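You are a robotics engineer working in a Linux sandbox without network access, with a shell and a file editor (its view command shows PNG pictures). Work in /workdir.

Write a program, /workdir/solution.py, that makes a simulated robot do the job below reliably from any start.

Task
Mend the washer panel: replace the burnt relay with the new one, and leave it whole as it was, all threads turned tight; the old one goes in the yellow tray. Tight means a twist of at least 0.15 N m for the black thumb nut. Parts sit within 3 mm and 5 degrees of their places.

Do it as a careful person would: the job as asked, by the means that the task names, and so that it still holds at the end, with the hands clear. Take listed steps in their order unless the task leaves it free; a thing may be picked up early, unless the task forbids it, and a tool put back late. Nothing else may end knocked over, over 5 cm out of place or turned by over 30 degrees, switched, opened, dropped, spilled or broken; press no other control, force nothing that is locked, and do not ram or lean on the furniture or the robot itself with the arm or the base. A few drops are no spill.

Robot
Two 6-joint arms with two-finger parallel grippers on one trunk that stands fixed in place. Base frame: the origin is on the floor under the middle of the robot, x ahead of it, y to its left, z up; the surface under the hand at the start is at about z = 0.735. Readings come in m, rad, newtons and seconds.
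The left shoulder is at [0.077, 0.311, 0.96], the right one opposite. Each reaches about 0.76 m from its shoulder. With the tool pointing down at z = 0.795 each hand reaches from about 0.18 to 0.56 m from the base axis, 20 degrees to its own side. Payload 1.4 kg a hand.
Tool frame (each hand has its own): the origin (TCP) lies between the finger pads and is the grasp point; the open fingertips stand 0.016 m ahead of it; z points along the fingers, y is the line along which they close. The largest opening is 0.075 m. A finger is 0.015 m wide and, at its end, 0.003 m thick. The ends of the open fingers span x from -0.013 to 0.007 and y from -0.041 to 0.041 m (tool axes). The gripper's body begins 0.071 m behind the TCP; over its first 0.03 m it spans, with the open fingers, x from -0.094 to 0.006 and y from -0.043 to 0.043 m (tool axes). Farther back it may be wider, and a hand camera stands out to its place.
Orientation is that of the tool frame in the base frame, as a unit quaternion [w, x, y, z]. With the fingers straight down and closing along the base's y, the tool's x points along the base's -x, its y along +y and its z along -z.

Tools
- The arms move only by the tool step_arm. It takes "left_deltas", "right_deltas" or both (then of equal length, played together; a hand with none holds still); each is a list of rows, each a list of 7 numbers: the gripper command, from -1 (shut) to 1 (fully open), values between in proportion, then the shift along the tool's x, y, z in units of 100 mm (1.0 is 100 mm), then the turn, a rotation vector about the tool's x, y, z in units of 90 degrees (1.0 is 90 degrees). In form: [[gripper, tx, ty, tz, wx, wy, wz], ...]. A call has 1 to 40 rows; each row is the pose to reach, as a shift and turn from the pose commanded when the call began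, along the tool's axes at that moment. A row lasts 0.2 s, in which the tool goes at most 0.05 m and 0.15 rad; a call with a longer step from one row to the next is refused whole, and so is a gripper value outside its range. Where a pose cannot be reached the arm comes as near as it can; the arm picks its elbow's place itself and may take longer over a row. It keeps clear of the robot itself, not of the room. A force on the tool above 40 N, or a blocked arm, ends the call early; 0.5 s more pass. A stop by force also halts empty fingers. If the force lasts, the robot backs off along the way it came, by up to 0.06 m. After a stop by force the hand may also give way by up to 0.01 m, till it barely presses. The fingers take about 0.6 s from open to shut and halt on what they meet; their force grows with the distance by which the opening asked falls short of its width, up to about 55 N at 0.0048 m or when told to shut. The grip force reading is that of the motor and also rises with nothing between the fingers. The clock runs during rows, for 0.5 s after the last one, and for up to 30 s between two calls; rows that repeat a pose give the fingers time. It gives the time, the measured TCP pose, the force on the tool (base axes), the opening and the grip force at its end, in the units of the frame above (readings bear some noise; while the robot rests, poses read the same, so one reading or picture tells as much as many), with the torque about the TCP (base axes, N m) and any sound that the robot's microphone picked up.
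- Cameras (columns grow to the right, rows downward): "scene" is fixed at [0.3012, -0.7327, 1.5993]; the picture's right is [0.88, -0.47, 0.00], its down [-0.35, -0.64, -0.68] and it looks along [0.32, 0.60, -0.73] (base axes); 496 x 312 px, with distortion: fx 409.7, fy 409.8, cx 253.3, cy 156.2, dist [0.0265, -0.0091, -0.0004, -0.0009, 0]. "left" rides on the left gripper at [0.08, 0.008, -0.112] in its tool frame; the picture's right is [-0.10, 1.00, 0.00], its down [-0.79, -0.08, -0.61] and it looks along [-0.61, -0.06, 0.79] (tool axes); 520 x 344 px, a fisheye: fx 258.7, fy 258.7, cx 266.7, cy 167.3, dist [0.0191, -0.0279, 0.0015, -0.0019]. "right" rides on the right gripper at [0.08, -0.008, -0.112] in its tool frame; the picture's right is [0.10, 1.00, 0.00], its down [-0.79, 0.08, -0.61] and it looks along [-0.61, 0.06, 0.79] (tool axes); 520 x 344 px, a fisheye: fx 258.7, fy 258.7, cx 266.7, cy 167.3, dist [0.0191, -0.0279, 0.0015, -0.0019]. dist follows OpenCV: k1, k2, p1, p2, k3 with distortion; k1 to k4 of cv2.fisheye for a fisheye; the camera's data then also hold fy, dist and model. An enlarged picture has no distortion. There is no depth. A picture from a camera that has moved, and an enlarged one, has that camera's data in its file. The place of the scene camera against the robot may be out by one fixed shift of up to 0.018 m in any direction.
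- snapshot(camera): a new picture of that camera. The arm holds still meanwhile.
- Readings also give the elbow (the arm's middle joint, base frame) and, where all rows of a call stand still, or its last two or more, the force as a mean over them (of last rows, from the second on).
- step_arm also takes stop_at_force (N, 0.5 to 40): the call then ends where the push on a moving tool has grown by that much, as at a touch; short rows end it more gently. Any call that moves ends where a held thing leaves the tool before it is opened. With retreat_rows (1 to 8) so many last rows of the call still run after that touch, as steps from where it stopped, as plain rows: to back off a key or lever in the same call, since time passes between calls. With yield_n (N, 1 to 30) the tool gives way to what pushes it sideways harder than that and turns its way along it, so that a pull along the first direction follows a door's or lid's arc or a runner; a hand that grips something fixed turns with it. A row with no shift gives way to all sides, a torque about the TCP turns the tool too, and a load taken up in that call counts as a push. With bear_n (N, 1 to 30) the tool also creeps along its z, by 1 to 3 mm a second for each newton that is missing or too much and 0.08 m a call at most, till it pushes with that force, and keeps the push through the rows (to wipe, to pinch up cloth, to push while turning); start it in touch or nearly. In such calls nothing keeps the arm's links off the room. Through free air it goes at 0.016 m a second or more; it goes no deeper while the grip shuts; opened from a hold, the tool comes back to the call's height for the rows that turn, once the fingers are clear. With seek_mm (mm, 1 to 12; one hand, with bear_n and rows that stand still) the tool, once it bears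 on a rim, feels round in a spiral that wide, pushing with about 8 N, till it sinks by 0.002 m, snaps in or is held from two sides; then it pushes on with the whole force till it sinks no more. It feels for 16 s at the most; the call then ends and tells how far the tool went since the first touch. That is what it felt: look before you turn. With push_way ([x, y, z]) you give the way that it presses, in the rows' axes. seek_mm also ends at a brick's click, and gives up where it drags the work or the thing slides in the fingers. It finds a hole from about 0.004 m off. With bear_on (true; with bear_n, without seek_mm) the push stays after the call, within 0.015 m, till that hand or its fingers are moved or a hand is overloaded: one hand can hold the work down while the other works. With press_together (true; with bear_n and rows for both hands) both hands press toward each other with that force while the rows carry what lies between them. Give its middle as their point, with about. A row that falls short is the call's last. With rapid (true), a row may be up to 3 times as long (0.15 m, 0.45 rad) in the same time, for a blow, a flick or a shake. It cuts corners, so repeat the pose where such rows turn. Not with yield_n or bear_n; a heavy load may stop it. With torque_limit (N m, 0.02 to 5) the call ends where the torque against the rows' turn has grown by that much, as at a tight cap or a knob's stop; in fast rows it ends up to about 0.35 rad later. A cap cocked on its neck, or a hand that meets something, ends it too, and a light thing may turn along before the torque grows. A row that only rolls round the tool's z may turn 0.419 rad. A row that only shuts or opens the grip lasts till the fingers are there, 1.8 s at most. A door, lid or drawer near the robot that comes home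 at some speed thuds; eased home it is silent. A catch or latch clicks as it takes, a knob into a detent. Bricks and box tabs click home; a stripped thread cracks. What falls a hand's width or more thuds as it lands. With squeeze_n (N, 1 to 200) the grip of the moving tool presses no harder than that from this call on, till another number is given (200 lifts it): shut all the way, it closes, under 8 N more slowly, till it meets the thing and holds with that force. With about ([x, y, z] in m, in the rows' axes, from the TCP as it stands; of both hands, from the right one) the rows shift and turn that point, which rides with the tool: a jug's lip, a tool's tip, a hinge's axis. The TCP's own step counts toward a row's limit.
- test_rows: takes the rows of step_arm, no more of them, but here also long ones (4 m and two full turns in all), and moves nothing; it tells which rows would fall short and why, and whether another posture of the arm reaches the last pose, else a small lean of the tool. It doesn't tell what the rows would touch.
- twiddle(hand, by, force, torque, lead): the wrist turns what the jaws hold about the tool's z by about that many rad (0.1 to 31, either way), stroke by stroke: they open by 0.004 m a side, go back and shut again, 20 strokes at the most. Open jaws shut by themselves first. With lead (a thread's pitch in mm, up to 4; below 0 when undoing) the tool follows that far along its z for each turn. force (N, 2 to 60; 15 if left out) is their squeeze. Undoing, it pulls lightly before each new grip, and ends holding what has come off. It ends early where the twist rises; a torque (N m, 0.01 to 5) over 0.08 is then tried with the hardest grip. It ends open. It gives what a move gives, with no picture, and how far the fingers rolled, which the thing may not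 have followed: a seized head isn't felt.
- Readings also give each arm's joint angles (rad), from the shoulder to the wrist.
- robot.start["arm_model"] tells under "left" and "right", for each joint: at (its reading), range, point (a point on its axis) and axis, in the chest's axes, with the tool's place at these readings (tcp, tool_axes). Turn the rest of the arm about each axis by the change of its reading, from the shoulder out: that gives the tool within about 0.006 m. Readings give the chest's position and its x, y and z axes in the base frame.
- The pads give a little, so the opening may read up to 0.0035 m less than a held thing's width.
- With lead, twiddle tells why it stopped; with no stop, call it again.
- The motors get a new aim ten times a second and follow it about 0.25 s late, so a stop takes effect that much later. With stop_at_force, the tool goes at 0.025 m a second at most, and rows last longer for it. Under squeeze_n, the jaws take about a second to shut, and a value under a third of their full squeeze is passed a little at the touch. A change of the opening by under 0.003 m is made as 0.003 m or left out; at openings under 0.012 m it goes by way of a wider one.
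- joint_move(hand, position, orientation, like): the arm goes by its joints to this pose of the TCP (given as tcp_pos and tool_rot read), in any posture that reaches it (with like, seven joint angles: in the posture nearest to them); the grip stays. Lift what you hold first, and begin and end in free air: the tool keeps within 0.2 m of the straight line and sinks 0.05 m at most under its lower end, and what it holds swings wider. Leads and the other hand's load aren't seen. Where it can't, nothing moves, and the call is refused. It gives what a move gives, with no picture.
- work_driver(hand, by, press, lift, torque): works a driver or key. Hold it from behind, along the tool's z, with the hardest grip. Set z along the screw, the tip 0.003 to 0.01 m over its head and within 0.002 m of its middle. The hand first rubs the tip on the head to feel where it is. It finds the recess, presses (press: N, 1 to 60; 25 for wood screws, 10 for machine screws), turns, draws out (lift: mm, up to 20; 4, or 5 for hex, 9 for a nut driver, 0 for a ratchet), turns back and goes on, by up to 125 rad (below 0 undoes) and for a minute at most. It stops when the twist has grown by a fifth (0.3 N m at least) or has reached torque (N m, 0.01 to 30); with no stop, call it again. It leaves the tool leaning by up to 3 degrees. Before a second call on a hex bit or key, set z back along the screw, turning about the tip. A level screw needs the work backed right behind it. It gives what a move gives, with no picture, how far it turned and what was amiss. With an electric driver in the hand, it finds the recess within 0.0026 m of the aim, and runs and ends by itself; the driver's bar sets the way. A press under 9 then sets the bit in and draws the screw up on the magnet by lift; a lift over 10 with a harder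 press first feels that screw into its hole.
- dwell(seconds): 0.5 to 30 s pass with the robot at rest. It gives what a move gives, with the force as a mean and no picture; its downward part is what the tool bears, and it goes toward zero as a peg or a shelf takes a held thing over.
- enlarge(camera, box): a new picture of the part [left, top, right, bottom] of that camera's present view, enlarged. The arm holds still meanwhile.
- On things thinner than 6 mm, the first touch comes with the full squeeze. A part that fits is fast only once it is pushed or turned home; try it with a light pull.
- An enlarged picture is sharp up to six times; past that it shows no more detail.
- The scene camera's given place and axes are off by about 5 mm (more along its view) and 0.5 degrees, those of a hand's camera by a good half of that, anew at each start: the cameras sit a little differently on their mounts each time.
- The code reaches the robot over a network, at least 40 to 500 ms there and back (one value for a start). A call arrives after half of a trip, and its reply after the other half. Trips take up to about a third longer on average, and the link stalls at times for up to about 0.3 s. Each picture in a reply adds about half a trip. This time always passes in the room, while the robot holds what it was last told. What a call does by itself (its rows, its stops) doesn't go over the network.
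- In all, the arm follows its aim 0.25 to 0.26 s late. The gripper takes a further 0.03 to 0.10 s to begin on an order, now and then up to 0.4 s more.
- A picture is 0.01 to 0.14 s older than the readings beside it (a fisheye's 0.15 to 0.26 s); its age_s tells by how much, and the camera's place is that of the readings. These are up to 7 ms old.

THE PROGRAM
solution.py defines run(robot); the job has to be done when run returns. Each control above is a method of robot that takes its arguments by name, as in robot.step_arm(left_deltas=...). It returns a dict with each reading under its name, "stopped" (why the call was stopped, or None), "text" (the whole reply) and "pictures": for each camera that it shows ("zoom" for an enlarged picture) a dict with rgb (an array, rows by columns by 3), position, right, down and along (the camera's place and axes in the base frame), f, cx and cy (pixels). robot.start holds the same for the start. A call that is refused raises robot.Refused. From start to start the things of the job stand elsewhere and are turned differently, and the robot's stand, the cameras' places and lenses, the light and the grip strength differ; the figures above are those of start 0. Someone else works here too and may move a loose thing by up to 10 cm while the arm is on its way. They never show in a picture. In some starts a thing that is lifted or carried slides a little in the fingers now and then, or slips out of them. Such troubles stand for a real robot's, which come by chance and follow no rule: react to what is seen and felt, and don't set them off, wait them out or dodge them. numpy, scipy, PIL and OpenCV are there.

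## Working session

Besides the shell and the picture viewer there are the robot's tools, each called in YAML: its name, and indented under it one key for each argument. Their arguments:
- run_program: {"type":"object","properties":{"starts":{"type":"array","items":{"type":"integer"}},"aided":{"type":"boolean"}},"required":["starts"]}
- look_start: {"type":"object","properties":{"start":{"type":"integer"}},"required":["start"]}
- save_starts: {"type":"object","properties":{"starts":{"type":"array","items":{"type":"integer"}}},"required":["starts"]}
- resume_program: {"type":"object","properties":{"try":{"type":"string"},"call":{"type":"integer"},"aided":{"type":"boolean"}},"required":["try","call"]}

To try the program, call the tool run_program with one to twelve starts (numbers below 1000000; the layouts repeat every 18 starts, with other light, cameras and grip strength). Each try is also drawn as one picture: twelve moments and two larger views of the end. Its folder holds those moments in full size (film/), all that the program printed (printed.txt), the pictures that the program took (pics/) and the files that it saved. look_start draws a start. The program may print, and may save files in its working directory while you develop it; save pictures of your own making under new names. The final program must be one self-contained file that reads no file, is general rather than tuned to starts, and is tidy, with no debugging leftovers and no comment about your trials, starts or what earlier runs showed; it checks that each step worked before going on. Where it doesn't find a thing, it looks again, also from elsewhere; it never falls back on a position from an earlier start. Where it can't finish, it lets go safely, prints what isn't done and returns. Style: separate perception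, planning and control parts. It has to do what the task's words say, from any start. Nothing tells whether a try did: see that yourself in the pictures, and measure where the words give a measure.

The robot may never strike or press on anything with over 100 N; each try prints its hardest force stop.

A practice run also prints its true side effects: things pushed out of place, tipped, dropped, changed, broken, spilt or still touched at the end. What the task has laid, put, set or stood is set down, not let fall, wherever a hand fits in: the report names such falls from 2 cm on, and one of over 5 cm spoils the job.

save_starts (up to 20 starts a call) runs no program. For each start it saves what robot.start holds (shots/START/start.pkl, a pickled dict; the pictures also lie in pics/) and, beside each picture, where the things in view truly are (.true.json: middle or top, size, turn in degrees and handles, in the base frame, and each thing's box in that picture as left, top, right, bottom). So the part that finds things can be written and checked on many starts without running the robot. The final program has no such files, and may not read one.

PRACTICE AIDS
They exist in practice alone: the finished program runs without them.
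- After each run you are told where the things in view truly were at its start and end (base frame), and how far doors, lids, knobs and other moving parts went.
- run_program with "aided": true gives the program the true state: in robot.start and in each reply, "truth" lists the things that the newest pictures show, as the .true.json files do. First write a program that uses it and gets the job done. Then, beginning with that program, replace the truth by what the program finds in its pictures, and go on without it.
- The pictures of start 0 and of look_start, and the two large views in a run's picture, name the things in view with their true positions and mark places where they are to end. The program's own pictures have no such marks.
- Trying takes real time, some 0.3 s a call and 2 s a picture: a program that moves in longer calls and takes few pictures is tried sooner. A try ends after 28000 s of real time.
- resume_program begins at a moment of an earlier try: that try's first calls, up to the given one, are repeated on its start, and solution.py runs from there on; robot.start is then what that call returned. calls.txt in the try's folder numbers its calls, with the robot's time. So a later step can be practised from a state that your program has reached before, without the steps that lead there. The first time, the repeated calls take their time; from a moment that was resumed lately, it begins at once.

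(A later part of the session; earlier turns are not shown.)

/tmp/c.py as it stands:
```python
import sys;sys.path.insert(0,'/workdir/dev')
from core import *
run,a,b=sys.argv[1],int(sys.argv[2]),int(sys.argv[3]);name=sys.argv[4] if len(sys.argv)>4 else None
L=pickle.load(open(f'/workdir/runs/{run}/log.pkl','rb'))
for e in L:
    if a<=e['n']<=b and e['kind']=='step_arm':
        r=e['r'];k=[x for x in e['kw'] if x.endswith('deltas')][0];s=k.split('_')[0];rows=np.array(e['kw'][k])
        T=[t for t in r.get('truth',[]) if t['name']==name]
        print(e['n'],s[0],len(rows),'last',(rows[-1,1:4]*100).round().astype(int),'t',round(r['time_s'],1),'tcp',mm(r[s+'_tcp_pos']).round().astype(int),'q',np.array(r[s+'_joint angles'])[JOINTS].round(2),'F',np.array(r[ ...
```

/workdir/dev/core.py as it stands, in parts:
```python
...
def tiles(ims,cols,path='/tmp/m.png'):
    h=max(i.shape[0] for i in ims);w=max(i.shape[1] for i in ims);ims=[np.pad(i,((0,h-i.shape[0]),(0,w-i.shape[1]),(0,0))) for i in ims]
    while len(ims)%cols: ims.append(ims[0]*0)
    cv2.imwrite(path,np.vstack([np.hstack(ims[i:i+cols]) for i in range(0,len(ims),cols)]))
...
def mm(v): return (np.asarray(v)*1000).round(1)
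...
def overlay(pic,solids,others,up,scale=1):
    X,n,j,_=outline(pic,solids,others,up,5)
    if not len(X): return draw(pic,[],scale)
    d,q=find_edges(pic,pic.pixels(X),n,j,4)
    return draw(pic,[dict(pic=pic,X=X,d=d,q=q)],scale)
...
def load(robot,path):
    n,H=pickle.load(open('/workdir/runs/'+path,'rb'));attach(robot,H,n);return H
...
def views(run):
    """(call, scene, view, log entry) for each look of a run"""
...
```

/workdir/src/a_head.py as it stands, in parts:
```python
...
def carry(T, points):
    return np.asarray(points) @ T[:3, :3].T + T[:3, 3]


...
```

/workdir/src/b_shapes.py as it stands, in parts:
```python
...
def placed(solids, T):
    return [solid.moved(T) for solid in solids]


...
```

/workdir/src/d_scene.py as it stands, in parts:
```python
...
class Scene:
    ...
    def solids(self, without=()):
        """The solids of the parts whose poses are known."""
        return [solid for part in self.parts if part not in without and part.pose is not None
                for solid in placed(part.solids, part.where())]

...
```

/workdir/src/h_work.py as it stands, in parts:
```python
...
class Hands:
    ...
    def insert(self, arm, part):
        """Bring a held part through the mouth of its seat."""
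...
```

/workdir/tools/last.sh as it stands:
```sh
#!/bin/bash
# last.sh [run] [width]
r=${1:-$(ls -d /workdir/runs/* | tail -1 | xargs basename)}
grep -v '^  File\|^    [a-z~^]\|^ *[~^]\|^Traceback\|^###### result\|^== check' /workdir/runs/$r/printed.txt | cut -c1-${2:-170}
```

```bash
cd /workdir; cat src/e_model.py; cat src/c_edges.py
```

```text
# ======================================================================================
# Planning: arm kinematics and their calibration
# ======================================================================================

JOINTS = [0, 1, 3, 4, 5, 6]          # the six that move, among the seven read


class Chain:
    """The arm as its motors read it, in the robot's base frame."""

    def __init__(self, start, side):
        model, chest = start['arm_model'][side], np.array(start['chest position'])
        self.rest = np.array(model['at'])[JOINTS]
        self.limits = np.array(model['range'])[JOINTS]
        self.points = np.array(model['point'])[JOINTS] + chest
        axes = np.array(model['axis'])[JOINTS]
        self.axes = axes / np.linalg.norm(axes, axis=1)[:, None]
        self.skews = [skew(axis) for axis in self.axes]
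        self.tool = pose(squared(np.array(model['tool_axes']).T), np.array(model['tcp']) + chest)

    def links(self, q):
        """The tool's pose, a point on each joint's axis, and the axes."""
        R, t, points, axes = np.eye(3), np.zeros(3), [], []
        for point, axis, K, angle in zip(self.points, self.axes, self.skews, q - self.rest):
            points.append(R @ point + t)
            axes.append(R @ axis)
            turn = np.eye(3) + np.sin(angle) * K + (1 - np.cos(angle)) * K @ K
            t = t + R @ (point - turn @ point)
            R = R @ turn
        return pose(R, t) @ self.tool, np.array(points), np.array(axes)

    def forward(self, q):
        """The tool's pose and the Jacobian."""
        T, points, axes = self.links(q)
        return T, np.vstack([np.cross(axes, T[:3, 3] - points).T, axes.T])


def solve_joints(forward, target, q):
    """Joint angles near q that give the target pose, or None."""
    q = np.array(q, float)
    for _ in range(25):
        T, J = forward(q)
        error = gap(target, T)
        if np.abs(error).max() < 1e-5:
            return q
        change = np.linalg.solve(J.T @ J + 1e-6 * np.eye(6), J.T @ error)
        q += change * min(1, 0.4 / np.abs(change).max())
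    return None


class Calibration:
    """Kalman filter for where the tool truly is in the board's frame.

    The state holds the joints' offsets, the shift and turn of the arm's foot, the play of
    each joint, and a local remainder that is forgotten as the arm moves on.
    """
    OFFSET, FOOT, PLAY, LOCAL = (slice(6 * k, 6 * k + 6) for k in range(4))
    LOCAL_SPREAD = np.array([0.8 * MM] * 3 + [0.004] * 3)
    PLAY_WIDTH = np.array([0.004, 0.002, 0.002, 0.002, 0.002, 0.002])

    def __init__(self, chain, base, q):
        self.chain, self.base, self.q = chain, base, q
        self.slack = np.zeros(6)
        self.state = np.zeros(24)
        self.state[self.PLAY] = [-0.003, 0, 0, 0, -0.001, -0.001]
        self.spread = np.diag(np.r_[[0.02, 0.02, 0.02, 0.05, 0.05, 0.06], [0.03, 0.03, 0.015], [0.01, 0.01, 0.05],
                                    [0.002] * 6, self.LOCAL_SPREAD] ** 2)

    def follow(self, q):
        """Take note that the motors have gone to q."""
        self.slack = np.clip(self.slack + (q - self.q) / self.PLAY_WIDTH, -1, 1)
        kept = np.ones(24)
        kept[self.LOCAL] = np.exp(-np.linalg.norm((q - self.q) * [3, 3, 3, 2, 2, 1]))
        self.state *= kept
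        self.spread *= np.outer(kept, kept)
        self.spread[self.LOCAL, self.LOCAL] += np.diag(self.LOCAL_SPREAD ** 2 * (1.02 - kept[-1] ** 2))
        self.q = q

    def loosen(self):
        """Allow that the board has been shifted."""
        self.spread[self.FOOT, self.FOOT] += np.diag([0.005, 0.005, 0, 0, 0, 0.01]) ** 2

    def forward(self, q):
        x = self.state
        T, J = self.chain.forward(q + x[self.OFFSET] + x[self.PLAY] * self.slack)
        base = self.foot()
        return nudged(base @ T, x[self.LOCAL]), np.vstack([base[:3, :3] @ J[:3], base[:3, :3] @ J[3:]])

    def foot(self):
        """The robot's base frame in the board's."""
        return twist(self.state[self.FOOT]) @ self.base

    def balls(self, q, opening):
        """Centres and radii of balls that cover the hand and the forearm."""
        T, points, axes = self.chain.links(q + self.state[self.OFFSET])
        fingers = [(x, side * (y + opening / 2 / MM), z, r) for x, y, z, r in FINGER_BALLS for side in (-1, 1)]
        hand = np.array(fingers + BODY_BALLS) * MM
        motor = axes[4] * np.sign(axes[4] @ (points[4] - points[5]))
        arm = [points[4] - 0.02 * motor, points[4] + 0.025 * motor, points[3] - 0.02 * axes[3], points[3] + 0.02 * axes[3],
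               *[points[3] + s * (points[2] - points[3]) for s in (0.2, 0.4, 0.6)]]
        centres = carry(self.foot(), np.vstack([carry(T, hand[:, :3]), arm]))
        return centres, np.r_[hand[:, 3], [0.036] * len(arm)]

    def _sensitivity(self):
        T, J = self.forward(self.q)
        foot = np.eye(6)
        foot[:3, 3:] = -skew(T[:3, 3])
        return T, np.hstack([J, foot, J * self.slack, np.eye(6)])

    def doubt(self):
        """How far off the tool's place and its turn may be."""
        _, H = self._sensitivity()
        variance = np.diag(H @ self.spread @ H.T)
        return np.sqrt(variance[:3].max()), np.sqrt(variance[3:].max())

    def learn(self, seen, spread):
        """Take in a seen tool pose with its covariance, in the board's axes."""
        before = self.state.copy()
        for _ in range(3):
            T, H = self._sensitivity()
            gain = self.spread @ H.T @ np.linalg.inv(H @ self.spread @ H.T + spread)
            self.state = before + gain @ (gap(seen, T) + H @ (self.state - before))
        self.spread -= gain @ H @ self.spread
        self.spread = (self.spread + self.spread.T) / 2


# ======================================================================================
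# Perception: matching shapes to pictures (all in the camera's frame)
# ======================================================================================

HUE_FIRST = (np.eye(3) - 0.6 / 3).astype(np.float32)      # plays brightness down, and shadows with it
SHADOW = 0.45                                             # share of the light left in a shadow
BLOOM = 0.3                                               # px by which light spreads into dark
SLACK = [0.6 * MM, 0.6 * MM, 0.004]                       # how a part lies in a seat that has some play


class Picture:
    """An enlarged, hence undistorted, picture."""

    def __init__(self, data):
        self.rgb = data['rgb'].astype(np.float32)
        self.f = data['f']
        self.centre = np.array([data['cx'], data['cy']])
        self.size = np.array(self.rgb.shape[1::-1])

    def pixels(self, points):
        return points[..., :2] / points[..., 2:] * self.f + self.centre

    def rays(self, pixels):
        return np.c_[(pixels - self.centre) / self.f, np.ones(len(pixels))]

    def colours(self, pixels):
        pixels = pixels.astype(np.float32)
        return cv2.remap(self.rgb, pixels[..., 0], pixels[..., 1], cv2.INTER_LINEAR,
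                         borderMode=cv2.BORDER_REPLICATE)


def camera_pose(data):
    return pose(squared(np.array([data['right'], data['down'], data['along']]).T), data['position'])


def cast(solids, rays):
    """Depth, index of the solid (-1 for none) and face normal that each ray meets."""
    depth, which, normal = np.full(len(rays), np.inf), np.full(len(rays), -1), np.zeros((len(rays), 3))
    for i, solid in enumerate(solids):
        z = solid.points[:, 2:]
        if z.max() < 0.01:
            continue
        near = np.arange(len(rays))
        if z.min() > 0.01:
            seen = solid.points[:, :2] / z
            near = near[((rays[:, :2] >= seen.min(0)) & (rays[:, :2] <= seen.max(0))).all(1)]
        if not len(near):
            continue
        slope = rays[near] @ solid.normals.T
        t = -solid.offsets / np.where(np.abs(slope) < 1e-12, 1e-12, slope)
        entries = np.where(slope < 0, t, -np.inf)
        face, entry = entries.argmax(1), entries.max(1)
        hit = (entry <= np.where(slope < 0, np.inf, t).min(1)) & (entry > 0) & (entry < depth[near])
        near = near[hit]
        depth[near], which[near], normal[near] = entry[hit], i, solid.normals[face[hit]]
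    return depth, which, normal


def shade(solids, which, normal, up):
    colours = np.array([solid.colour for solid in solids] + [MAT])
    return colours[which] * np.where(which < 0, 1, 0.68 + 0.32 * (normal @ up))[:, None]


def outline(picture, solids, others, up, step=7.0):
    """Points on the solids' visible edges, their normals in the picture, the colour steps there and their solids.

    Each has two steps: with what lies behind the edge lit, and in shadow. Zero stands for any step.
    """
    points, ways, owner = [np.zeros((0, 3))], [np.zeros((0, 3))], [np.zeros(0, int)]
    for i, solid in enumerate(solids):
        if solid.dull:
            continue
        front = solid.offsets[solid.edges[:, 2:]] > 0
        shown = (front[:, 0] != front[:, 1]) | (front[:, 0] & solid.crease)
        a, b = solid.points[solid.edges[shown, 0]], solid.points[solid.edges[shown, 1]]
        if not len(a):
            continue
        length = np.linalg.norm(b - a, axis=1) * picture.f / np.maximum((a[:, 2] + b[:, 2]) / 2, 0.12)
        ends = np.cumsum(length)
        marks = np.arange(step / 2, ends[-1], step)
        k = np.searchsorted(ends, marks)
        points.append(b[k] + (a - b)[k] * ((ends[k] - marks) / length[k])[:, None])
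        ways.append((b - a)[k])
        owner.append(np.full(len(k), i))
    points, ways, owner = np.vstack(points), np.vstack(ways), np.concatenate(owner)
    pixels = picture.pixels(points)
    keep = (points[:, 2] > 0.04) & ((pixels > 4) & (pixels < picture.size - 5)).all(1)
    points, ways, owner, pixels = points[keep], ways[keep], owner[keep], pixels[keep]
    along = ways[:, :2] - points[:, :2] / points[:, 2:] * ways[:, 2:]
    normals = along[:, ::-1] * [-1, 1] / (np.linalg.norm(along, axis=1)[:, None] + 1e-12)
    probes = pixels + np.array([-2.5, -0.15, 0.15, 2.5])[:, None, None] * normals
    everything = solids + others
    depth, which, faces = cast(everything, picture.rays(probes.reshape(-1, 2)))
    colour = shade(everything, which, faces, up).reshape(4, -1, 3)
    behind = depth.reshape(4, -1)[1:3] - points[:, 2]
    own = (which.reshape(4, -1)[1:3] == owner) & (behind < MM)
    steps = np.linalg.norm(np.diff(colour, axis=0), axis=2)
    shiny = np.array([solid.shiny for solid in solids])[owner]
    keep = own.any(0) & (behind.min(0) > -MM) & (steps[0] < 25) & ((steps[1] > 40) | shiny) & (steps[2] < 25)
    dimmed = colour[1:3] * np.where(own, 1, SHADOW)[..., None]
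    jumps = np.stack([colour[2] - colour[1], dimmed[1] - dimmed[0]], 1) * ~shiny[:, None, None]
    return points[keep], normals[keep], jumps[keep], owner[keep]


def find_edges(picture, pixels, normals, jumps, reach):
    """How far along each normal the expected colour step lies, and how well it shows (0 to 1)."""
    offsets = np.arange(-reach - 4, reach + 4.1)
    line = pixels[:, None] + offsets[None, :, None] * normals[:, None]
    aside = (normals[:, ::-1] * [1, -1])[:, None]
    profile = sum(picture.colours(line + k * aside) for k in range(-2, 3)) / 5
    slope = gaussian_filter1d(profile @ HUE_FIRST, 1.1, axis=1, order=1)[:, 3:-3]
    jumps = jumps @ HUE_FIRST
    offsets = offsets[4:-4]
    size, change = np.linalg.norm(jumps, axis=2, keepdims=True), np.linalg.norm(slope, axis=2)[:, None]
    rise = np.where(size > 0, np.einsum('nrc,nkc->nkr', slope, jumps / (size + 1e-6)), change)
    before, here, after = rise[..., :-2], rise[..., 1:-1], rise[..., 2:]
    likeness = here / (change[..., 1:-1] + 1e-6)
    strength = np.clip(here / (0.12 * np.maximum(size, [[20], [40]])), 0, 1)
    peak = (here >= before) & (here > after) & (likeness > [[0.55], [0.7]]) & (here > 1.2) & (strength > 0.25)
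    strength *= [[1], [0.7]]
    score = peak * strength * likeness * np.exp(-0.5 * (offsets / reach) ** 2)
    best = np.arange(len(pixels)), *np.unravel_index(score.reshape(len(pixels), -1).argmax(1), score.shape[1:])
    a, b, c = before[best], here[best], after[best]
    found = score[best] > 0
    distance = offsets[best[2]] + 0.5 * (a - c) / np.minimum(a - 2 * b + c, -1e-6) + BLOOM * np.sign(jumps[:, 0].sum(1))
    return distance * found, strength[best] * found


class Match:
    """A fitted pose; count edge points, a share of all that should show, agree with it."""

    def __init__(self, T, count=0, share=0.0, spread=None, slides=None):
        self.pose, self.count, self.share, self.spread, self.slides = T, count, share, spread, slides


def slid(slides):
    return [upright([x, y, 0], yaw) for x, y, yaw in slides.reshape(-1, 3)]


def fit_shape(pictures, solids, T, others, up, freedom, reaches=(10, 6, 3, 3), pivot=None, step=7.0, loose=()):
    """Refine the pose T of a shape. Freedom is how far it may stray along and about the pivot's axes.

    Each loose group of solids belongs to the shape, but may slide a little in its level plane.
    """
    pivot = np.eye(4) if pivot is None else pivot
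    prior, moved = np.diag(1 / np.r_[freedom, SLACK * len(loose)] ** 2), np.zeros(6 + 3 * len(loose))
    group = np.repeat(np.arange(-1, len(loose)), [len(solids), *map(len, loose)])
    for reach in reaches:
        shape, frame, rows = placed(solids, T), T @ pivot, []
        for body, slide in zip(loose, slid(moved[6:])):
            shape += placed(body, T @ slide)
        for picture in pictures:
            points, normals, jumps, owner = outline(picture, shape, others, up, step)
            if not len(points):
                continue
            span = max(3, round(reach * (picture.f / pictures[0].f) ** 0.7))
            distance, weight = find_edges(picture, picture.pixels(points), normals, jumps, span)
            pull = np.c_[normals, -(normals * points[:, :2]).sum(1) / points[:, 2]] * (picture.f / points[:, 2:])
            sliding = np.c_[pull @ T[:3, :2], np.cross(points - T[:3, 3], pull) @ T[:3, 2]]
            rows.append(np.column_stack([pull @ frame[:3, :3], np.cross(points - frame[:3, 3], pull) @ frame[:3, :3],
                                         *[sliding * (group[owner, None] == k) for k in range(len(loose))],
                                         distance, weight, np.full(len(points), span),
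                                         np.maximum(1.3, 0.35 * MM * picture.f / points[:, 2])]))
        if not rows:
            return Match(T)
        rows = np.vstack(rows)
        J, (distance, weight, span, tolerance) = rows[:, :-4], rows[:, -4:].T
        change = np.zeros(len(moved))
        for width in np.geomspace(0.6, 0.15, 8):
            trust = 0.4 * weight / (1 + ((distance - J @ change) / np.maximum(width * span, 0.7)) ** 2) ** 2
            information = J.T @ (J * trust[:, None]) + prior
            change = np.linalg.solve(information, J.T @ (trust * distance) - prior @ moved)
        moved += change
        T = frame @ twist(change[:6]) @ inverse(pivot)
    good = (weight > 0) & (np.abs(distance - J @ change) < tolerance)
    return Match(T, int(good.sum()), float(good.mean()), np.linalg.inv(information), moved[6:])


def sweep(picture, solids, starts, others, up, frame, ranges, keep=1, step=12.0, blur=2.5):
    """Try a grid of shifts and turns in the given frame from some poses; those whose edges match best."""
    soft = cv2.GaussianBlur(picture.rgb @ HUE_FIRST, (0, 0), blur)
    slopes = np.concatenate([cv2.Sobel(soft, -1, 1, 0), cv2.Sobel(soft, -1, 0, 1)], 2) / 8
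    slopes /= np.linalg.norm(slopes, axis=2, keepdims=True) + 4 / blur
    cells = np.stack(np.meshgrid(*[np.arange(np.size(r)) for r in ranges], indexing='ij'), -1).reshape(-1, 6)
    grid = np.stack([np.atleast_1d(r)[c] for r, c in zip(ranges, cells.T)], 1).astype(float)
    found = []
    for T in starts:
        points, normals, jumps, _ = outline(picture, placed(solids, T), others, up, step)
        jumps = jumps @ HUE_FIRST
        jumps *= [[1], [0.85]] / (np.linalg.norm(jumps, axis=2, keepdims=True) + 1e-6)
        wanted = np.concatenate([normals[:, None, :1] * jumps, normals[:, None, 1:] * jumps], 2).astype(np.float32)
        local, scores, shiny = carry(inverse(frame), points), [], ~jumps.any((1, 2))
        for part in np.array_split(grid, len(grid) // 500 + 1):
            tried = carry(frame, local @ rotation(part[:, 3:]).transpose(0, 2, 1) + part[:, None, :3])
            pixels = np.rint(picture.pixels(tried)).astype(int)
            inside = ((pixels >= 0) & (pixels < picture.size)).all(2)
            pixels = np.clip(pixels, 0, picture.size - 1)
            there = slopes[pixels[..., 1], pixels[..., 0]]
            agreement = np.maximum(*[np.einsum('knc,nc->kn', there, wanted[:, k]) for k in range(2)])
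            across = there[:, shiny, :3] * normals[shiny, :1] + there[:, shiny, 3:] * normals[shiny, 1:]
            agreement[:, shiny] = np.linalg.norm(across, axis=2)
            scores.append((np.maximum(agreement, 0) ** 2 * inside).sum(1) / (len(points) + 3))
        scores = np.concatenate(scores)
        for _ in range(keep):
            best = scores.argmax()
            found.append((scores[best], frame @ twist(grid[best]) @ inverse(frame) @ T))
            scores[np.abs(cells - cells[best]).max(1) <= 2] = -1
    return [T for _, T in sorted(found, key=lambda entry: -entry[0])[:keep]]


def likeness(rgb, colour):
    """How well colours agree, from 0 to 1. Brightness counts for little, as glare and shade change it."""
    difference = rgb - colour
    bright = difference.mean(-1)
    strength = np.linalg.norm(colour - colour.mean(-1, keepdims=True), axis=-1)
    hue = np.linalg.norm(difference - bright[..., None], axis=-1) / (10 + 0.3 * strength)
    return np.exp(-0.5 * (hue ** 2 + (bright / 55) ** 2))


def white_balance(picture, solids, up):
    """The gains that turn the picture's colours into the model's, judged on the board and the mat."""
    pixels = np.array(list(itertools.product(*[np.linspace(5, size - 6, 36) for size in picture.size])))
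    _, which, normal = cast(solids, picture.rays(pixels))
    model, seen = shade(solids, which, normal, up), picture.colours(pixels[None])[0]
    usable = (model.min(1) > 100) & (seen.max(1) < 250) & (seen[:, 2] > 0.95 * seen[:, 0]) & (seen.min(1) > 40)
    return np.median(model[usable] / seen[usable], axis=0) if usable.sum() > 30 else np.ones(3)


def blobs(score, footprint, yaws):
    """How well, and at which yaw, a footprint (corners, in cells) covers a high score and is ringed by a low one."""
    radius = int(np.linalg.norm(footprint, axis=1).max()) + 6
    best, turn = np.full(score.shape, -1.0, np.float32), np.zeros(score.shape)
    for yaw in yaws:
        inner = np.zeros((2 * radius + 1,) * 2, np.uint8)
        corners = (footprint @ rotation(UP * yaw)[:2, :2].T)[:, ::-1] + radius
        cv2.fillConvexPoly(inner, cv2.convexHull(np.rint(corners * 16).astype(np.int32)), 1, shift=4)
        ring = cv2.dilate(inner, np.ones((11, 11), np.uint8)) - cv2.dilate(inner, np.ones((3, 3), np.uint8))
        here = cv2.filter2D(score, -1, (inner / inner.sum() - ring / ring.sum()).astype(np.float32),
                            borderType=cv2.BORDER_CONSTANT)
        turn[here > best] = yaw
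        best = np.maximum(best, here)
    return best, turn


def circles(image, radius):
    """How well the edges about each cell run in a circle."""
    slope = cv2.Sobel(image, -1, 1, 0) + 1j * cv2.Sobel(image, -1, 0, 1)
    way = (slope ** 2).sum(2) / ((np.abs(slope) ** 2).sum(2) + 20 ** 2)
    marks = np.arange(-int(radius) - 3, int(radius) + 4)
    offset = marks + 1j * marks[:, None]
    ring = np.exp(-0.5 * (np.abs(offset) - radius) ** 2)
    return fftconvolve(way, ring / ring.sum() * np.exp(-2j * np.angle(offset)), 'same').real


def peaks(score, keep):
    cells = np.argwhere((score == maximum_filter(score, 11)) & (score > 0.06))
    return sorted(map(tuple, cells), key=lambda cell: -score[cell])[:keep]


def lettering_upright(picture, T, height):
    """Whether the relay's bold line of print lies toward its own x."""
    x, y = np.meshgrid(np.arange(-7, 7.1, 0.2) * MM, np.arange(-9, 9.1, 0.2) * MM, indexing='ij')
    green = picture.colours(picture.pixels(carry(T, np.stack([x, y, np.full_like(x, height)], -1))))[..., 1] ** 2
    ink = np.maximum(green - 1.3 * cv2.morphologyEx(green, cv2.MORPH_OPEN, np.ones((15, 15))), 0)
    return (ink * np.sign(x)).sum() > 0
```

```bash
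cd /workdir; ls runs | tail -14; bash tools/last.sh 037_start19 200 | sed -n 1,200p | grep -n "" | sed -n 30,110p
```

```text
035_start1
036_start1
037_start18
037_start19
037_start20
037_start21
037_start22
037_start23
037_start24
037_start26
037_start28
037_start29
037_start31
037_start32
30:     trim False 4 [  9.5  10.9 -12. ] -> [  8.3   8.4 -12.4] [ 34. -33.   0.]
31: [104] spin right nut  o 0.0423 [  -0.  -122.4   51. ] ([1.0, -122.0, 50.0], 114.0, 0)
32:  [108] look r n=621 s=0.97 [ 1.3  0.1  0.2 -0.1 -1.4 -0.9] 
33:     offset right nut [ -0.3   0.1   6.8  -9.5 -20.6   0. ] s=0.93 ([1.0, -122.0, 50.0], 114.0, 0)
34:  [112] look r n=872 s=0.97 [ 0.2 -0.2  0.1 -3.   2.1 -0.5] 
35:     trim False 4 [ 8.3  4.4 10.8] -> [2.5 0.8 5.1] [  9. -12.  -0.]
36: [118] close right nut True o 0.0241 [  -0.  -121.8   51. ] ([1.0, -122.0, 50.0], 114.0, 0)
37: [119] lift_out right nut True o 0.0241 [  -5.5 -126.4   65.5] ([-4.0, -124.0, 65.0], 114.0, 4)
38:!!! [127] Trouble: no place to set the right nut down in ['undo', 'remove', 'set_down']
39:!!! [138] Trouble: no place to set the right nut down in ['empty_hands', 'set_down']
40:!!! [149] Trouble: no place to set the right nut down in ['empty_hands', 'set_down']
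41:   [159] step_arm: stopped in row 7 (right hand): the force on the tool passed its limit at 41 N (the readings are from after the stop); the commanded pose is now the measured one {}
42:!!! [159] Trouble: the right hand was stopped on its way in ['empty_hands', 'set_down', 'travel']
43:FAILED
```

```bash
cd /workdir; bash tools/last.sh 037_start19 200 | sed -n 20,31p; python3 /tmp/c.py 037_start19 80 130 "black thumb nut" | cut -c1-230
```

```text
 [56] let_go knob  o 0.0473 [-127.3  -60.5    0. ] ([-124.0, -59.0, 0.0], 0.0, 0)
###### 2 undo the right nut
  [61] look r n=739 s=0.96 [-10.7  -4.4  -1.6  -0.3   4.3  -0.2] 
     trim False 4 [ -3.7  -1.2 -11. ] -> [-1.9 -0.  -9.9] [  7.  18. -10.]
   [79] step_arm: stopped in row 4 (right hand): the held thing left the tool; the commanded pose is now the measured one {}
   [83] step_arm: stopped in row 4 (right hand): the held thing left the tool; the commanded pose is now the measured one {}
 [83] spin right nut  o 0.0 [   0.5 -122.1   45. ] ([1.0, -123.0, 47.0], 161.0, 0)
  [87] look r n=469 s=0.86 [ 4.7  8.  -2.  -6.2  7.8 -1.1] 
     offset right nut [ -0.4  -0.1   4.    2.1 -21.5   0. ] s=0.88 ([1.0, -123.0, 47.0], 162.0, 0)
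  [91] look r n=615 s=0.98 [-3.  -5.4 -0.4 -1.3 -0.6 -4.9] 
     trim False 4 [  9.5  10.9 -12. ] -> [  8.3   8.4 -12.4] [ 34. -33.   0.]
 [104] spin right nut  o 0.0423 [  -0.  -122.4   51. ] ([1.0, -122.0, 50.0], 114.0, 0)
80 r 25 last [ 50 -55  42] t 216.7 tcp [547   2 832] q [0.66 1.29 0.4  1.28 2.18 1.7 ] F [-5  1 16] o 0.0409   ([530, 207, 787], 0) ([529, -37, 789], 0)
81 r 23 last [ 6 -9  7] t 222.8 tcp [538   6 822] q [0.65 1.22 0.56 1.17 2.11 1.54] F [-6  3 15] o 0.0413   ([530, 206, 787], 0) ([530, -38, 789], 0)
82 r 23 last [ 0 -6  5] t 229.0 tcp [528   5 822] q [0.65 1.2  0.6  1.17 2.08 1.48] F [-6  1 18] o 0.0423   ([532, 207, 787], 0) ([534, -37, 789], 0)
83 r 23 last [-2 -2  7] t 232.3 tcp [537  -6 821] q [0.62 0.95 1.12 0.61 1.99 0.87] F [3 3 0] o 0.0 stopped in row 4 (ri  ([532, 206, 787], 0) ([534, -38, 789], 0)
84 r 8 last [-18   4 -24] t 234.5 tcp [529  -6 835] q [0.62 0.93 1.09 0.69 1.98 0.88] F [ 1  1 -2] o 0.042   ([532, 206, 787], 0) ([534, -38, 789], 0)
88 r 16 last [  4 -15   2] t 241.0 tcp [529 -21 843] q [0.57 1.15 0.6  1.23 1.94 1.37] F [5 4 1] o 0.042   ([532, 206, 787], 0) ([534, -38, 789], 0)
92 r 9 last [17 -1 35] t 244.9 tcp [523 -23 822] q [0.6  1.14 0.69 1.17 2.03 1.39] F [2 3 8] o 0.0416   ([532, 206, 787], 0) ([534, -38, 789], 0)
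93 r 5 last [-3 -6 -9] t 246.4 tcp [523 -22 823] q [0.61 1.15 0.67 1.18 2.03 1.4 ] F [4 3 6] o 0.042   ([532, 206, 787], 0) ([534, -38, 789], 0)
94 r 5 last [0 1 0] t 248.0 tcp [524 -21 824] q [0.6  1.16 0.66 1.19 2.03 1.4 ] F [1 0 6] o 0.042   ([532, 206, 787], 0) ([534, -38, 789], 0)
95 r 5 last [-1  1  0] t 249.5 tcp [524 -22 823] q [0.6  1.16 0.66 1.19 2.03 1.4 ] F [4 3 5] o 0.042   ([532, 206, 787], 0) ([534, -38, 789], 0)
96 r 5 last [1 0 0] t 251.1 tcp [524 -21 823] q [0.6  1.17 0.64 1.2  2.03 1.4 ] F [5 4 5] o 0.042   ([532, 206, 787], 0) ([534, -37, 789], 0)
97 r 23 last [ 8  3 12] t 257.7 tcp [537 -13 812] q [0.6  1.16 0.71 1.06 2.02 1.4 ] F [-11  -9   0] o 0.0423   ([532, 206, 787], 0) ([534, -38, 789], 0)
98 r 23 last [ 2 -2 -1] t 263.6 tcp [537  -9 815] q [0.61 1.15 0.72 1.05 2.02 1.37] F [-8 -7  2] o 0.042   ([532, 206, 787], 0) ([533, -38, 790], 0)
99 r 23 last [ 1 -4  1] t 269.6 tcp [528  -2 817] q [0.62 1.15 0.71 1.08 1.98 1.39] F [-9 -6  0] o 0.042   ([532, 206, 787], 0) ([533, -38, 790], 0)
100 r 23 last [-4 -3  4] t 275.6 tcp [527  -5 818] q [0.61 1.15 0.7  1.1  1.98 1.39] F [-9 -6  4] o 0.0423   ([532, 206, 787], 0) ([534, -38, 791], 0)
101 r 23 last [-3 -1  4] t 281.9 tcp [524  -9 814] q [0.61 1.16 0.7  1.12 2.   1.42] F [-12  -9   4] o 0.0423   ([532, 206, 787], 0) ([534, -38, 791], 0)
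102 r 23 last [-3  1  3] t 287.9 tcp [530 -10 818] q [0.61 1.15 0.7  1.1  2.01 1.38] F [-10  -6   4] o 0.0423   ([532, 205, 787], 0) ([533, -39, 791], 0)
103 r 23 last [ 0 -1  3] t 294.1 tcp [532  -8 820] q [0.61 1.16 0.66 1.12 2.01 1.4 ] F [-9 -6  6] o 0.0423   ([532, 205, 787], 0) ([533, -39, 792], 0)
104 r 23 last [ 0 -2  4] t 300.0 tcp [529 -11 817] q [0.61 1.15 0.7  1.11 2.   1.39] F [-10  -5   7] o 0.0423   ([532, 205, 787], 0) ([533, -39, 792], 0)
105 r 9 last [-11  14 -51] t 302.4 tcp [524 -14 838] q [0.61 1.16 0.61 1.22 2.   1.4 ] F [-2 -2  0] o 0.0423   ([532, 205, 787], 0) ([533, -39, 792], 0)
109 r 23 last [-14  -6  -6] t 309.2 tcp [527 -26 848] q [0.53 1.09 0.69 1.03 1.59 0.04] F [5 3 2] o 0.0423   ([532, 205, 787], 0) ([533, -39, 792], 0)
113 r 9 last [13  1 34] t 313.1 tcp [523 -27 806] q [0.54 1.1  0.84 0.89 1.59 0.03] F [6 3 1] o 0.0423   ([532, 205, 787], 0) ([533, -39, 792], 0)
114 r 5 last [ 0  2 -2] t 314.7 tcp [525 -25 809] q [0.54 1.1  0.83 0.89 1.58 0.03] F [8 5 0] o 0.0423   ([532, 205, 787], 0) ([533, -39, 792], 0)
115 r 5 last [-3  0 -2] t 316.2 tcp [528 -23 814] q [0.54 1.09 0.82 0.88 1.59 0.03] F [6 2 1] o 0.0423   ([532, 205, 787], 0) ([533, -39, 792], 0)
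116 r 5 last [-2  0 -2] t 317.8 tcp [529 -23 814] q [0.54 1.09 0.83 0.88 1.59 0.03] F [-1 -1 -1] o 0.0423   ([532, 205, 787], 0) ([533, -39, 792], 0)
117 r 5 last [-1  0  0] t 319.4 tcp [528 -23 812] q [0.54 1.09 0.83 0.88 1.59 0.03] F [5 3 0] o 0.0423   ([532, 205, 787], 0) ([533, -39, 792], 0)
118 r 1 last [0 0 0] t 320.9 tcp [527 -24 811] q [0.54 1.09 0.83 0.88 1.58 0.03] F [2 2 0] o 0.0241   ([532, 205, 787], 0) ([533, -39, 792], 0)
119 r 10 last [ -1  -1 -13] t 323.5 tcp [523 -28 826] q [0.54 1.08 0.79 0.96 1.59 0.03] F [-3 -1 -2] o 0.0241   ([533, 201, 789], 4) ([528, -42, 807], 4)
120 r 22 last [145  34  16] t 328.5 tcp [412 -53 812] q [0.62 0.57 1.79 0.39 1.63 0.12] F [-2 -2 22] o 0.0234   ([476, 169, 788], 2) ([424, -69, 801], 2)
121 r 19 last [20  1 25] t 332.9 tcp [411 -52 806] q [0.62 0.58 1.8  0.37 1.63 0.12] F [-6 -5 32] o 0.0234   ([476, 169, 788], 2) ([425, -69, 801], 2)
122 r 10 last [-32  27 -20] t 335.4 tcp [413 -42 812] q [0.65 0.62 1.7  0.47 1.68 0.16] F [-2 -8 21] o 0.0238   ([477, 176, 788], 2) ([426, -62, 800], 2)
123 r 19 last [17  2 25] t 339.8 tcp [412 -42 805] q [0.66 0.64 1.7  0.46 1.69 0.16] F [ -5 -12  31] o 0.0241   ([477, 176, 788], 2) ([427, -62, 800], 2)
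124 r 11 last [ 11 -57 -34] t 342.6 tcp [420 -54 810] q [0.58 0.54 1.87 0.25 1.54 0.08] F [-1  2 15] o 0.0238   ([480, 175, 790], 6) ([431, -64, 798], 6)
125 r 21 last [24 -5 23] t 347.4 tcp [421 -55 804] q [0.57 0.56 1.88 0.22 1.51 0.08] F [-5 -1 27] o 0.0238   ([481, 174, 791], 8) ([433, -65, 796], 8)
126 r 12 last [  0  49 -31] t 350.4 tcp [408 -43 814] q [0.65 0.49 1.95 0.17 1.66 0.16] F [ 4 -4 17] o 0.0238   ([477, 176, 790], 1) ([424, -62, 801], 1)
127 r 25 last [24  1 22] t 355.9 tcp [404 -44 806] q [0.66 0.51 1.96 0.15 1.66 0.16] F [ 1 -8 29] o 0.0238   ([477, 176, 790], 1) ([424, -62, 801], 1)
128 l 2 last [-1  0  0] t 356.9 tcp [293 334 921] q [-0.16 -0.06  2.1   0.98  1.51 -0.18] F [0 1 0] o 0.0   ([477, 176, 790], 1) ([424, -62, 801], 1)
130 r 9 last [-28  -5 -34] t 360.1 tcp [414 -47 834] q [0.65 0.46 1.92 0.23 1.68 0.15] F [ 4  4 -8] o 0.0238   ([477, 177, 790], 4) ([425, -61, 814], 4)
```

```bash
cd /workdir; grep -h "trim False" runs/037_start*/printed.txt | head -60; python3 - <<'P'
import sys;sys.path.insert(0,'/workdir/dev')
from core import *
n,H=pickle.load(open('runs/037_start19/ck_2.pkl','rb'))
print(H.right.chain.limits, H.right.friction,H.right.sag)
P
```

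```text
     trim False 4 [3.6 2.3 3.8] -> [-5.6 -1.6 -5.3] [-9. 18.  4.]
     trim False 3 [-4.4 -2.8 -5.2] -> [ 1.8 -2.1  4.4] [ -9. -12.   3.]
     trim False 4 [2.  2.2 3. ] -> [-1.   0.6 -2.2] [-2.  5.  5.]
     trim False 4 [2.9 4.9 2.7] -> [-2.9 -0.9 -2.7] [-7. 13.  6.]
     trim False 4 [ 6.3 -1.   8. ] -> [0.9 1.2 1.7] [-1. -4.  1.]
     trim False 3 [ 1.2 -2.3 -8.2] -> [ 1.  -1.3 -1.7] [-1.  0.  3.]
     trim False 4 [-1.3 -0.9 -3.2] -> [ 0.2 -1.1  1.6] [ 0. -2.  0.]
     trim False 4 [1.9 6.8 1.4] -> [-0.3 -0.1 -2. ] [7. 5. 1.]
     trim False 4 [ -3.7  -1.2 -11. ] -> [-1.9 -0.  -9.9] [  7.  18. -10.]
     trim False 4 [  9.5  10.9 -12. ] -> [  8.3   8.4 -12.4] [ 34. -33.   0.]
     trim False 4 [ 8.3  4.4 10.8] -> [2.5 0.8 5.1] [  9. -12.  -0.]
     trim False 3 [ 2.6 -2.  -5.2] -> [ 1.3 -2.4  2.3] [-11. -12.   2.]
     trim False 4 [2.  0.6 0.5] -> [-1.3 -0.9 -0. ] [-3.  9.  0.]
     trim False 4 [ 0.3 -1.  -0.4] -> [0.2 0.3 1.4] [ 6.  2. -3.]
     trim False 4 [2.1 1.4 2.9] -> [2.  0.7 5.2] [ 6. -6. -1.]
     trim False 4 [2.  0.7 5.2] -> [1.2 0.1 3.8] [ 4. -3. -2.]
     trim False 4 [1.2 0.1 3.8] -> [2.2 0.8 5.2] [ 6. -6. -1.]
     trim False 4 [2.9 2.5 4.1] -> [-2.7 -1.8 -1.8] [-10.  12.  -1.]
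     trim False 3 [ 0.4 -2.1 -5.9] -> [ 1.9 -1.3  0.9] [ -3. -11.   2.]
     trim False 4 [-0.6 -1.3  0.2] -> [-0.5 -0.7  0.4] [4. 1. 1.]
     trim False 4 [ 1.1 -0.1  1.8] -> [-0.3  0.1  1.2] [-0.  2. -0.]
     trim False 3 [-0.2 -2.3 -8.2] -> [ 1.3 -0.3  5. ] [  4. -12.   4.]
     trim False 4 [ 0.7 -0.9  0. ] -> [ 0.5 -0.2 -0.3] [ 7.  6. -2.]
     trim False 4 [ 0.3 -3.   0.4] -> [1.9 0.2 3.2] [10. -6.  1.]
     trim False 4 [1.9 0.2 3.2] -> [0.9 0.4 2. ] [ 5. -4.  5.]
     trim False 4 [0.9 0.4 2. ] -> [2.  0.3 4.4] [ 5. -7.  3.]
     trim False 4 [-1.1 -1.7  0.2] -> [-0.5 -0.1 -0.1] [ 5.  2. -4.]
     trim False 4 [  0.6   0.9 -11. ] -> [-0.9  0.6 -2.6] [ 3. 10. -2.]
     trim False 3 [ 1.8 -4.  -3.5] -> [ 1.5 -1.7 -0.1] [ -2. -16.   5.]
     trim False 4 [-1.5  0.7 -2.2] -> [0.3 0.2 1.2] [ 4. -3.  3.]
     trim False 4 [ 1.7 -1.9  0. ] -> [-1.1 -0.5 -0.3] [ 4. 21.  5.]
     trim False 4 [1.3 0.9 1.3] -> [-1.  -0.5  1.1] [-6.  8. -3.]
     trim False 4 [1.5 1.2 0. ] -> [-0.9 -0.2 -0.3] [-2.  1. -4.]
     trim False 4 [-0.8 -0.2  0. ] -> [-0.9 -0.4 -0.3] [-3.  1. -4.]
     trim False 4 [ 0.3  2.3 -0. ] -> [-0.1  0.9 -0.1] [-8.  2. -2.]
     trim False 4 [-2.4  0.2 -1.8] -> [-0.9  0.1 -1.4] [5. 2. 1.]
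     trim False 4 [ 0.9  0.2 -0.9] -> [ 2.2 -0.6 -0.6] [-6.  7.  9.]
     trim False 4 [ 2.2 -0.6 -0.6] -> [-0.  -1.1 -0.9] [-9. 16.  8.]
     trim False 4 [-0.  -1.1 -0.9] -> [-0. -1. -1.] [-9. 16.  8.]
     trim False 4 [ 0.1 -1.3  0. ] -> [ 0.9 -0.1 -0.1] [ 3. -6. -2.]
     trim False 4 [ 0.9 -0.5  3.5] -> [ 0.6 -0.6  3.3] [-2. -8.  0.]
     trim False 4 [ 0.6 -0.6  3.3] -> [ 0.7 -0.6  2.7] [-2. -8.  0.]
     trim False 4 [ 0.7 -0.6  2.7] -> [ 1.8 -0.9  3.7] [-2. -9.  0.]
     trim False 4 [-0.5  0.5  0. ] -> [-0.1 -0.5 -0.5] [-10.   4.  -1.]
     trim False 4 [ 0.  -0.6  0. ] -> [0.4 0.  0.1] [-6.  2. -0.]
     trim False 4 [-1.9 -0.8 -1. ] -> [-0.7  0.3 -1.5] [6. 3. 1.]
     trim False 4 [-2.1  1.1 -1.4] -> [-1.   0.4 -1.7] [-1. -1. -2.]
     trim False 4 [ 0.3 -1.3 -0.6] -> [-0.   0.4 -0.7] [ 6.  8. -4.]
     trim False 4 [4.1 2.1 4. ] -> [1.2 0.3 1.5] [ 1. -2. -0.]
     trim False 4 [ 2.6 -1.3  2.5] -> [-0.6 -0.1 -1.4] [ 1. -0. -1.]
     trim False 4 [2.6 2.2 4.8] -> [-0.   1.1  1.4] [1. 0. 2.]
     trim False 4 [-1.7  0.5 -3.5] -> [0.  1.2 0. ] [-0. -1.  4.]
     trim False 4 [ 0.3 -0.4  2.1] -> [-2.1  0.2  0.9] [ 3.  3. -6.]
     trim False 4 [-2.1  0.2  0.9] -> [-1.1  0.2  1.2] [ 2. -0. -5.]
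     trim False 4 [-1.1  0.1  1.2] -> [ 2.7 -0.7  1.8] [  1. -15.  -4.]
     trim False 4 [-0.8 -1.8  3.3] -> [ 0.8 -1.2  4. ] [-5. -8. -2.]
     trim False 4 [ 0.8 -1.2  4. ] -> [ 0.6 -1.5  3.7] [-4. -8. -3.]
     trim False 4 [ 0.6 -1.5  3.7] -> [ 0.2 -0.8  2.5] [-3. -5. -2.]
     trim False 4 [-0.9 -0.7 -2.9] -> [-2.1 -1.   0.7] [-4. 10. -0.]
     trim False 4 [-1.9  0.2 -5.2] -> [-3.4  0.8  0.4] [ 8. 13. -1.]
[[-2.5831  3.0194]
 [-1.5359  2.0595]
 [ 0.0349  3.0543]
 [-1.5359  1.5359]
 [ 0.0349  3.1067]
 [-2.0595  2.0595]] [0.0066 0.0248 0.0144 0.0113 0.0104 0.0122] [ 0.0017  0.0007 -0.0014 -0.001   0.0006  0.0011]
```

```bash
cd /workdir; python3 /tmp/c.py 037_start19 56 80 | cut -c1-200; python3 - <<'P'
import sys;sys.path.insert(0,'/workdir/dev')
from core import *
V=views('037_start19')
ims=[]
for n in (61,91):
    sc,v,e=V[n]
    for p in v.pictures: ims.append(overlay(p,placed(BOARD+sc.solids(),v.board),[],v.up))
    print(n,e['q'],mm(carry(v.arm.tool,TIP)))
tiles(ims,4)
P
ls runs/037_start19 runs/037_start19/film
```

```text
56 r 9 last [-20   1 -30] t 109.8 tcp [391  43 795] q [0.83 0.69 1.71 0.25 1.71 0.3 ] F [-1  0 -2] o 0.0473  
57 r 27 last [ -92 -119   13] t 115.8 tcp [528  -9 842] q [0.56 1.19 0.51 1.25 1.83 1.34] F [-8 -4 -1] o 0.042  
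62 r 15 last [ 8  8 30] t 123.5 tcp [535  -5 822] q [0.64 1.18 0.65 1.12 2.12 1.4 ] F [5 6 6] o 0.042  
63 r 5 last [-1  2 -5] t 125.0 tcp [534  -5 822] q [0.64 1.18 0.65 1.11 2.12 1.4 ] F [1 1 4] o 0.042  
64 r 5 last [0 0 0] t 126.6 tcp [535  -6 822] q [0.64 1.17 0.66 1.11 2.12 1.41] F [9 9 5] o 0.042  
65 r 5 last [0 0 0] t 128.2 tcp [533  -7 822] q [0.64 1.15 0.7  1.09 2.12 1.41] F [-13 -10   0] o 0.042  
66 r 5 last [-1  0 -1] t 129.7 tcp [534  -6 822] q [0.64 1.16 0.68 1.1  2.12 1.41] F [-3 -1  3] o 0.042  
67 r 23 last [ 9 -2  6] t 136.5 tcp [565   9 839] q [0.63 1.16 0.64 0.98 2.12 1.39] F [-5 -7  3] o 0.0416  
68 r 23 last [ 10 -19   5] t 142.9 tcp [554  -4 832] q [0.63 1.16 0.67 1.02 2.14 1.39] F [-4 -7  4] o 0.042  
69 r 23 last [  9 -10   3] t 149.2 tcp [548  -6 825] q [0.63 1.17 0.66 1.06 2.13 1.41] F [-5 -7  5] o 0.0423  
70 r 23 last [ 7 -6  2] t 156.0 tcp [544  -6 825] q [0.64 1.17 0.66 1.07 2.13 1.41] F [-4 -7  6] o 0.0423  
71 r 23 last [ 6 -5  3] t 162.6 tcp [529   6 828] q [0.66 1.16 0.66 1.11 2.08 1.42] F [-5 -5  8] o 0.0416  
72 r 23 last [-1 -3  9] t 168.6 tcp [537   2 819] q [0.65 1.17 0.67 1.07 2.1  1.42] F [-4 -5  8] o 0.0416  
73 r 23 last [ 0 -4  3] t 175.0 tcp [514   6 818] q [0.66 1.18 0.65 1.17 2.05 1.43] F [-6 -4 10] o 0.0427  
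74 r 23 last [-7  3  8] t 181.4 tcp [532  -8 818] q [0.64 1.17 0.68 1.1  2.11 1.4 ] F [-6 -5 11] o 0.0423  
75 r 23 last [2 1 2] t 187.6 tcp [514   2 815] q [0.66 1.17 0.68 1.14 2.05 1.4 ] F [-8 -3 12] o 0.042  
76 r 23 last [-7  4  6] t 194.3 tcp [534  -9 816] q [0.64 1.17 0.68 1.09 2.12 1.41] F [-7 -4 13] o 0.0423  
77 r 23 last [2 0 1] t 200.8 tcp [524   2 813] q [0.65 1.18 0.68 1.11 2.07 1.44] F [-10  -4  13] o 0.042  
78 r 23 last [-5  0  3] t 207.2 tcp [515  -6 815] q [0.65 1.18 0.65 1.18 2.08 1.4 ] F [-11  -4  15] o 0.0416  
79 r 23 last [-4  6  5] t 210.6 tcp [538  -9 821] q [0.61 0.93 1.17 0.57 1.99 0.87] F [-2 -2 -1] o 0.0003 stopped in row 4 (ri 
80 r 25 last [ 50 -55  42] t 216.7 tcp [547   2 832] q [0.66 1.29 0.4  1.28 2.18 1.7 ] F [-5  1 16] o 0.0409  
61 [0.5588 1.1887 0.5097 1.2758 1.8331 1.337 ] [ -13.2 -119.8   82.5]
91 [0.5707 1.148  0.5951 1.2252 1.9341 1.365 ] [  -5.4 -128.    82.8]
runs/037_start19:
calls.txt
ck_1.pkl
ck_2.pkl
ck_t1.pkl
ck_t2.pkl
ck_t3.pkl
ck_t4.pkl
film
film.png
log.pkl
pics
printed.txt
solution.py

runs/037_start19/film:
00_0s.png
01_21s.png
02_48s.png
03_66s.png
04_90s.png
05_116s.png
06_163s.png
07_201s.png
08_258s.png
09_310s.png
10_387s.png
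11_455s.png
```

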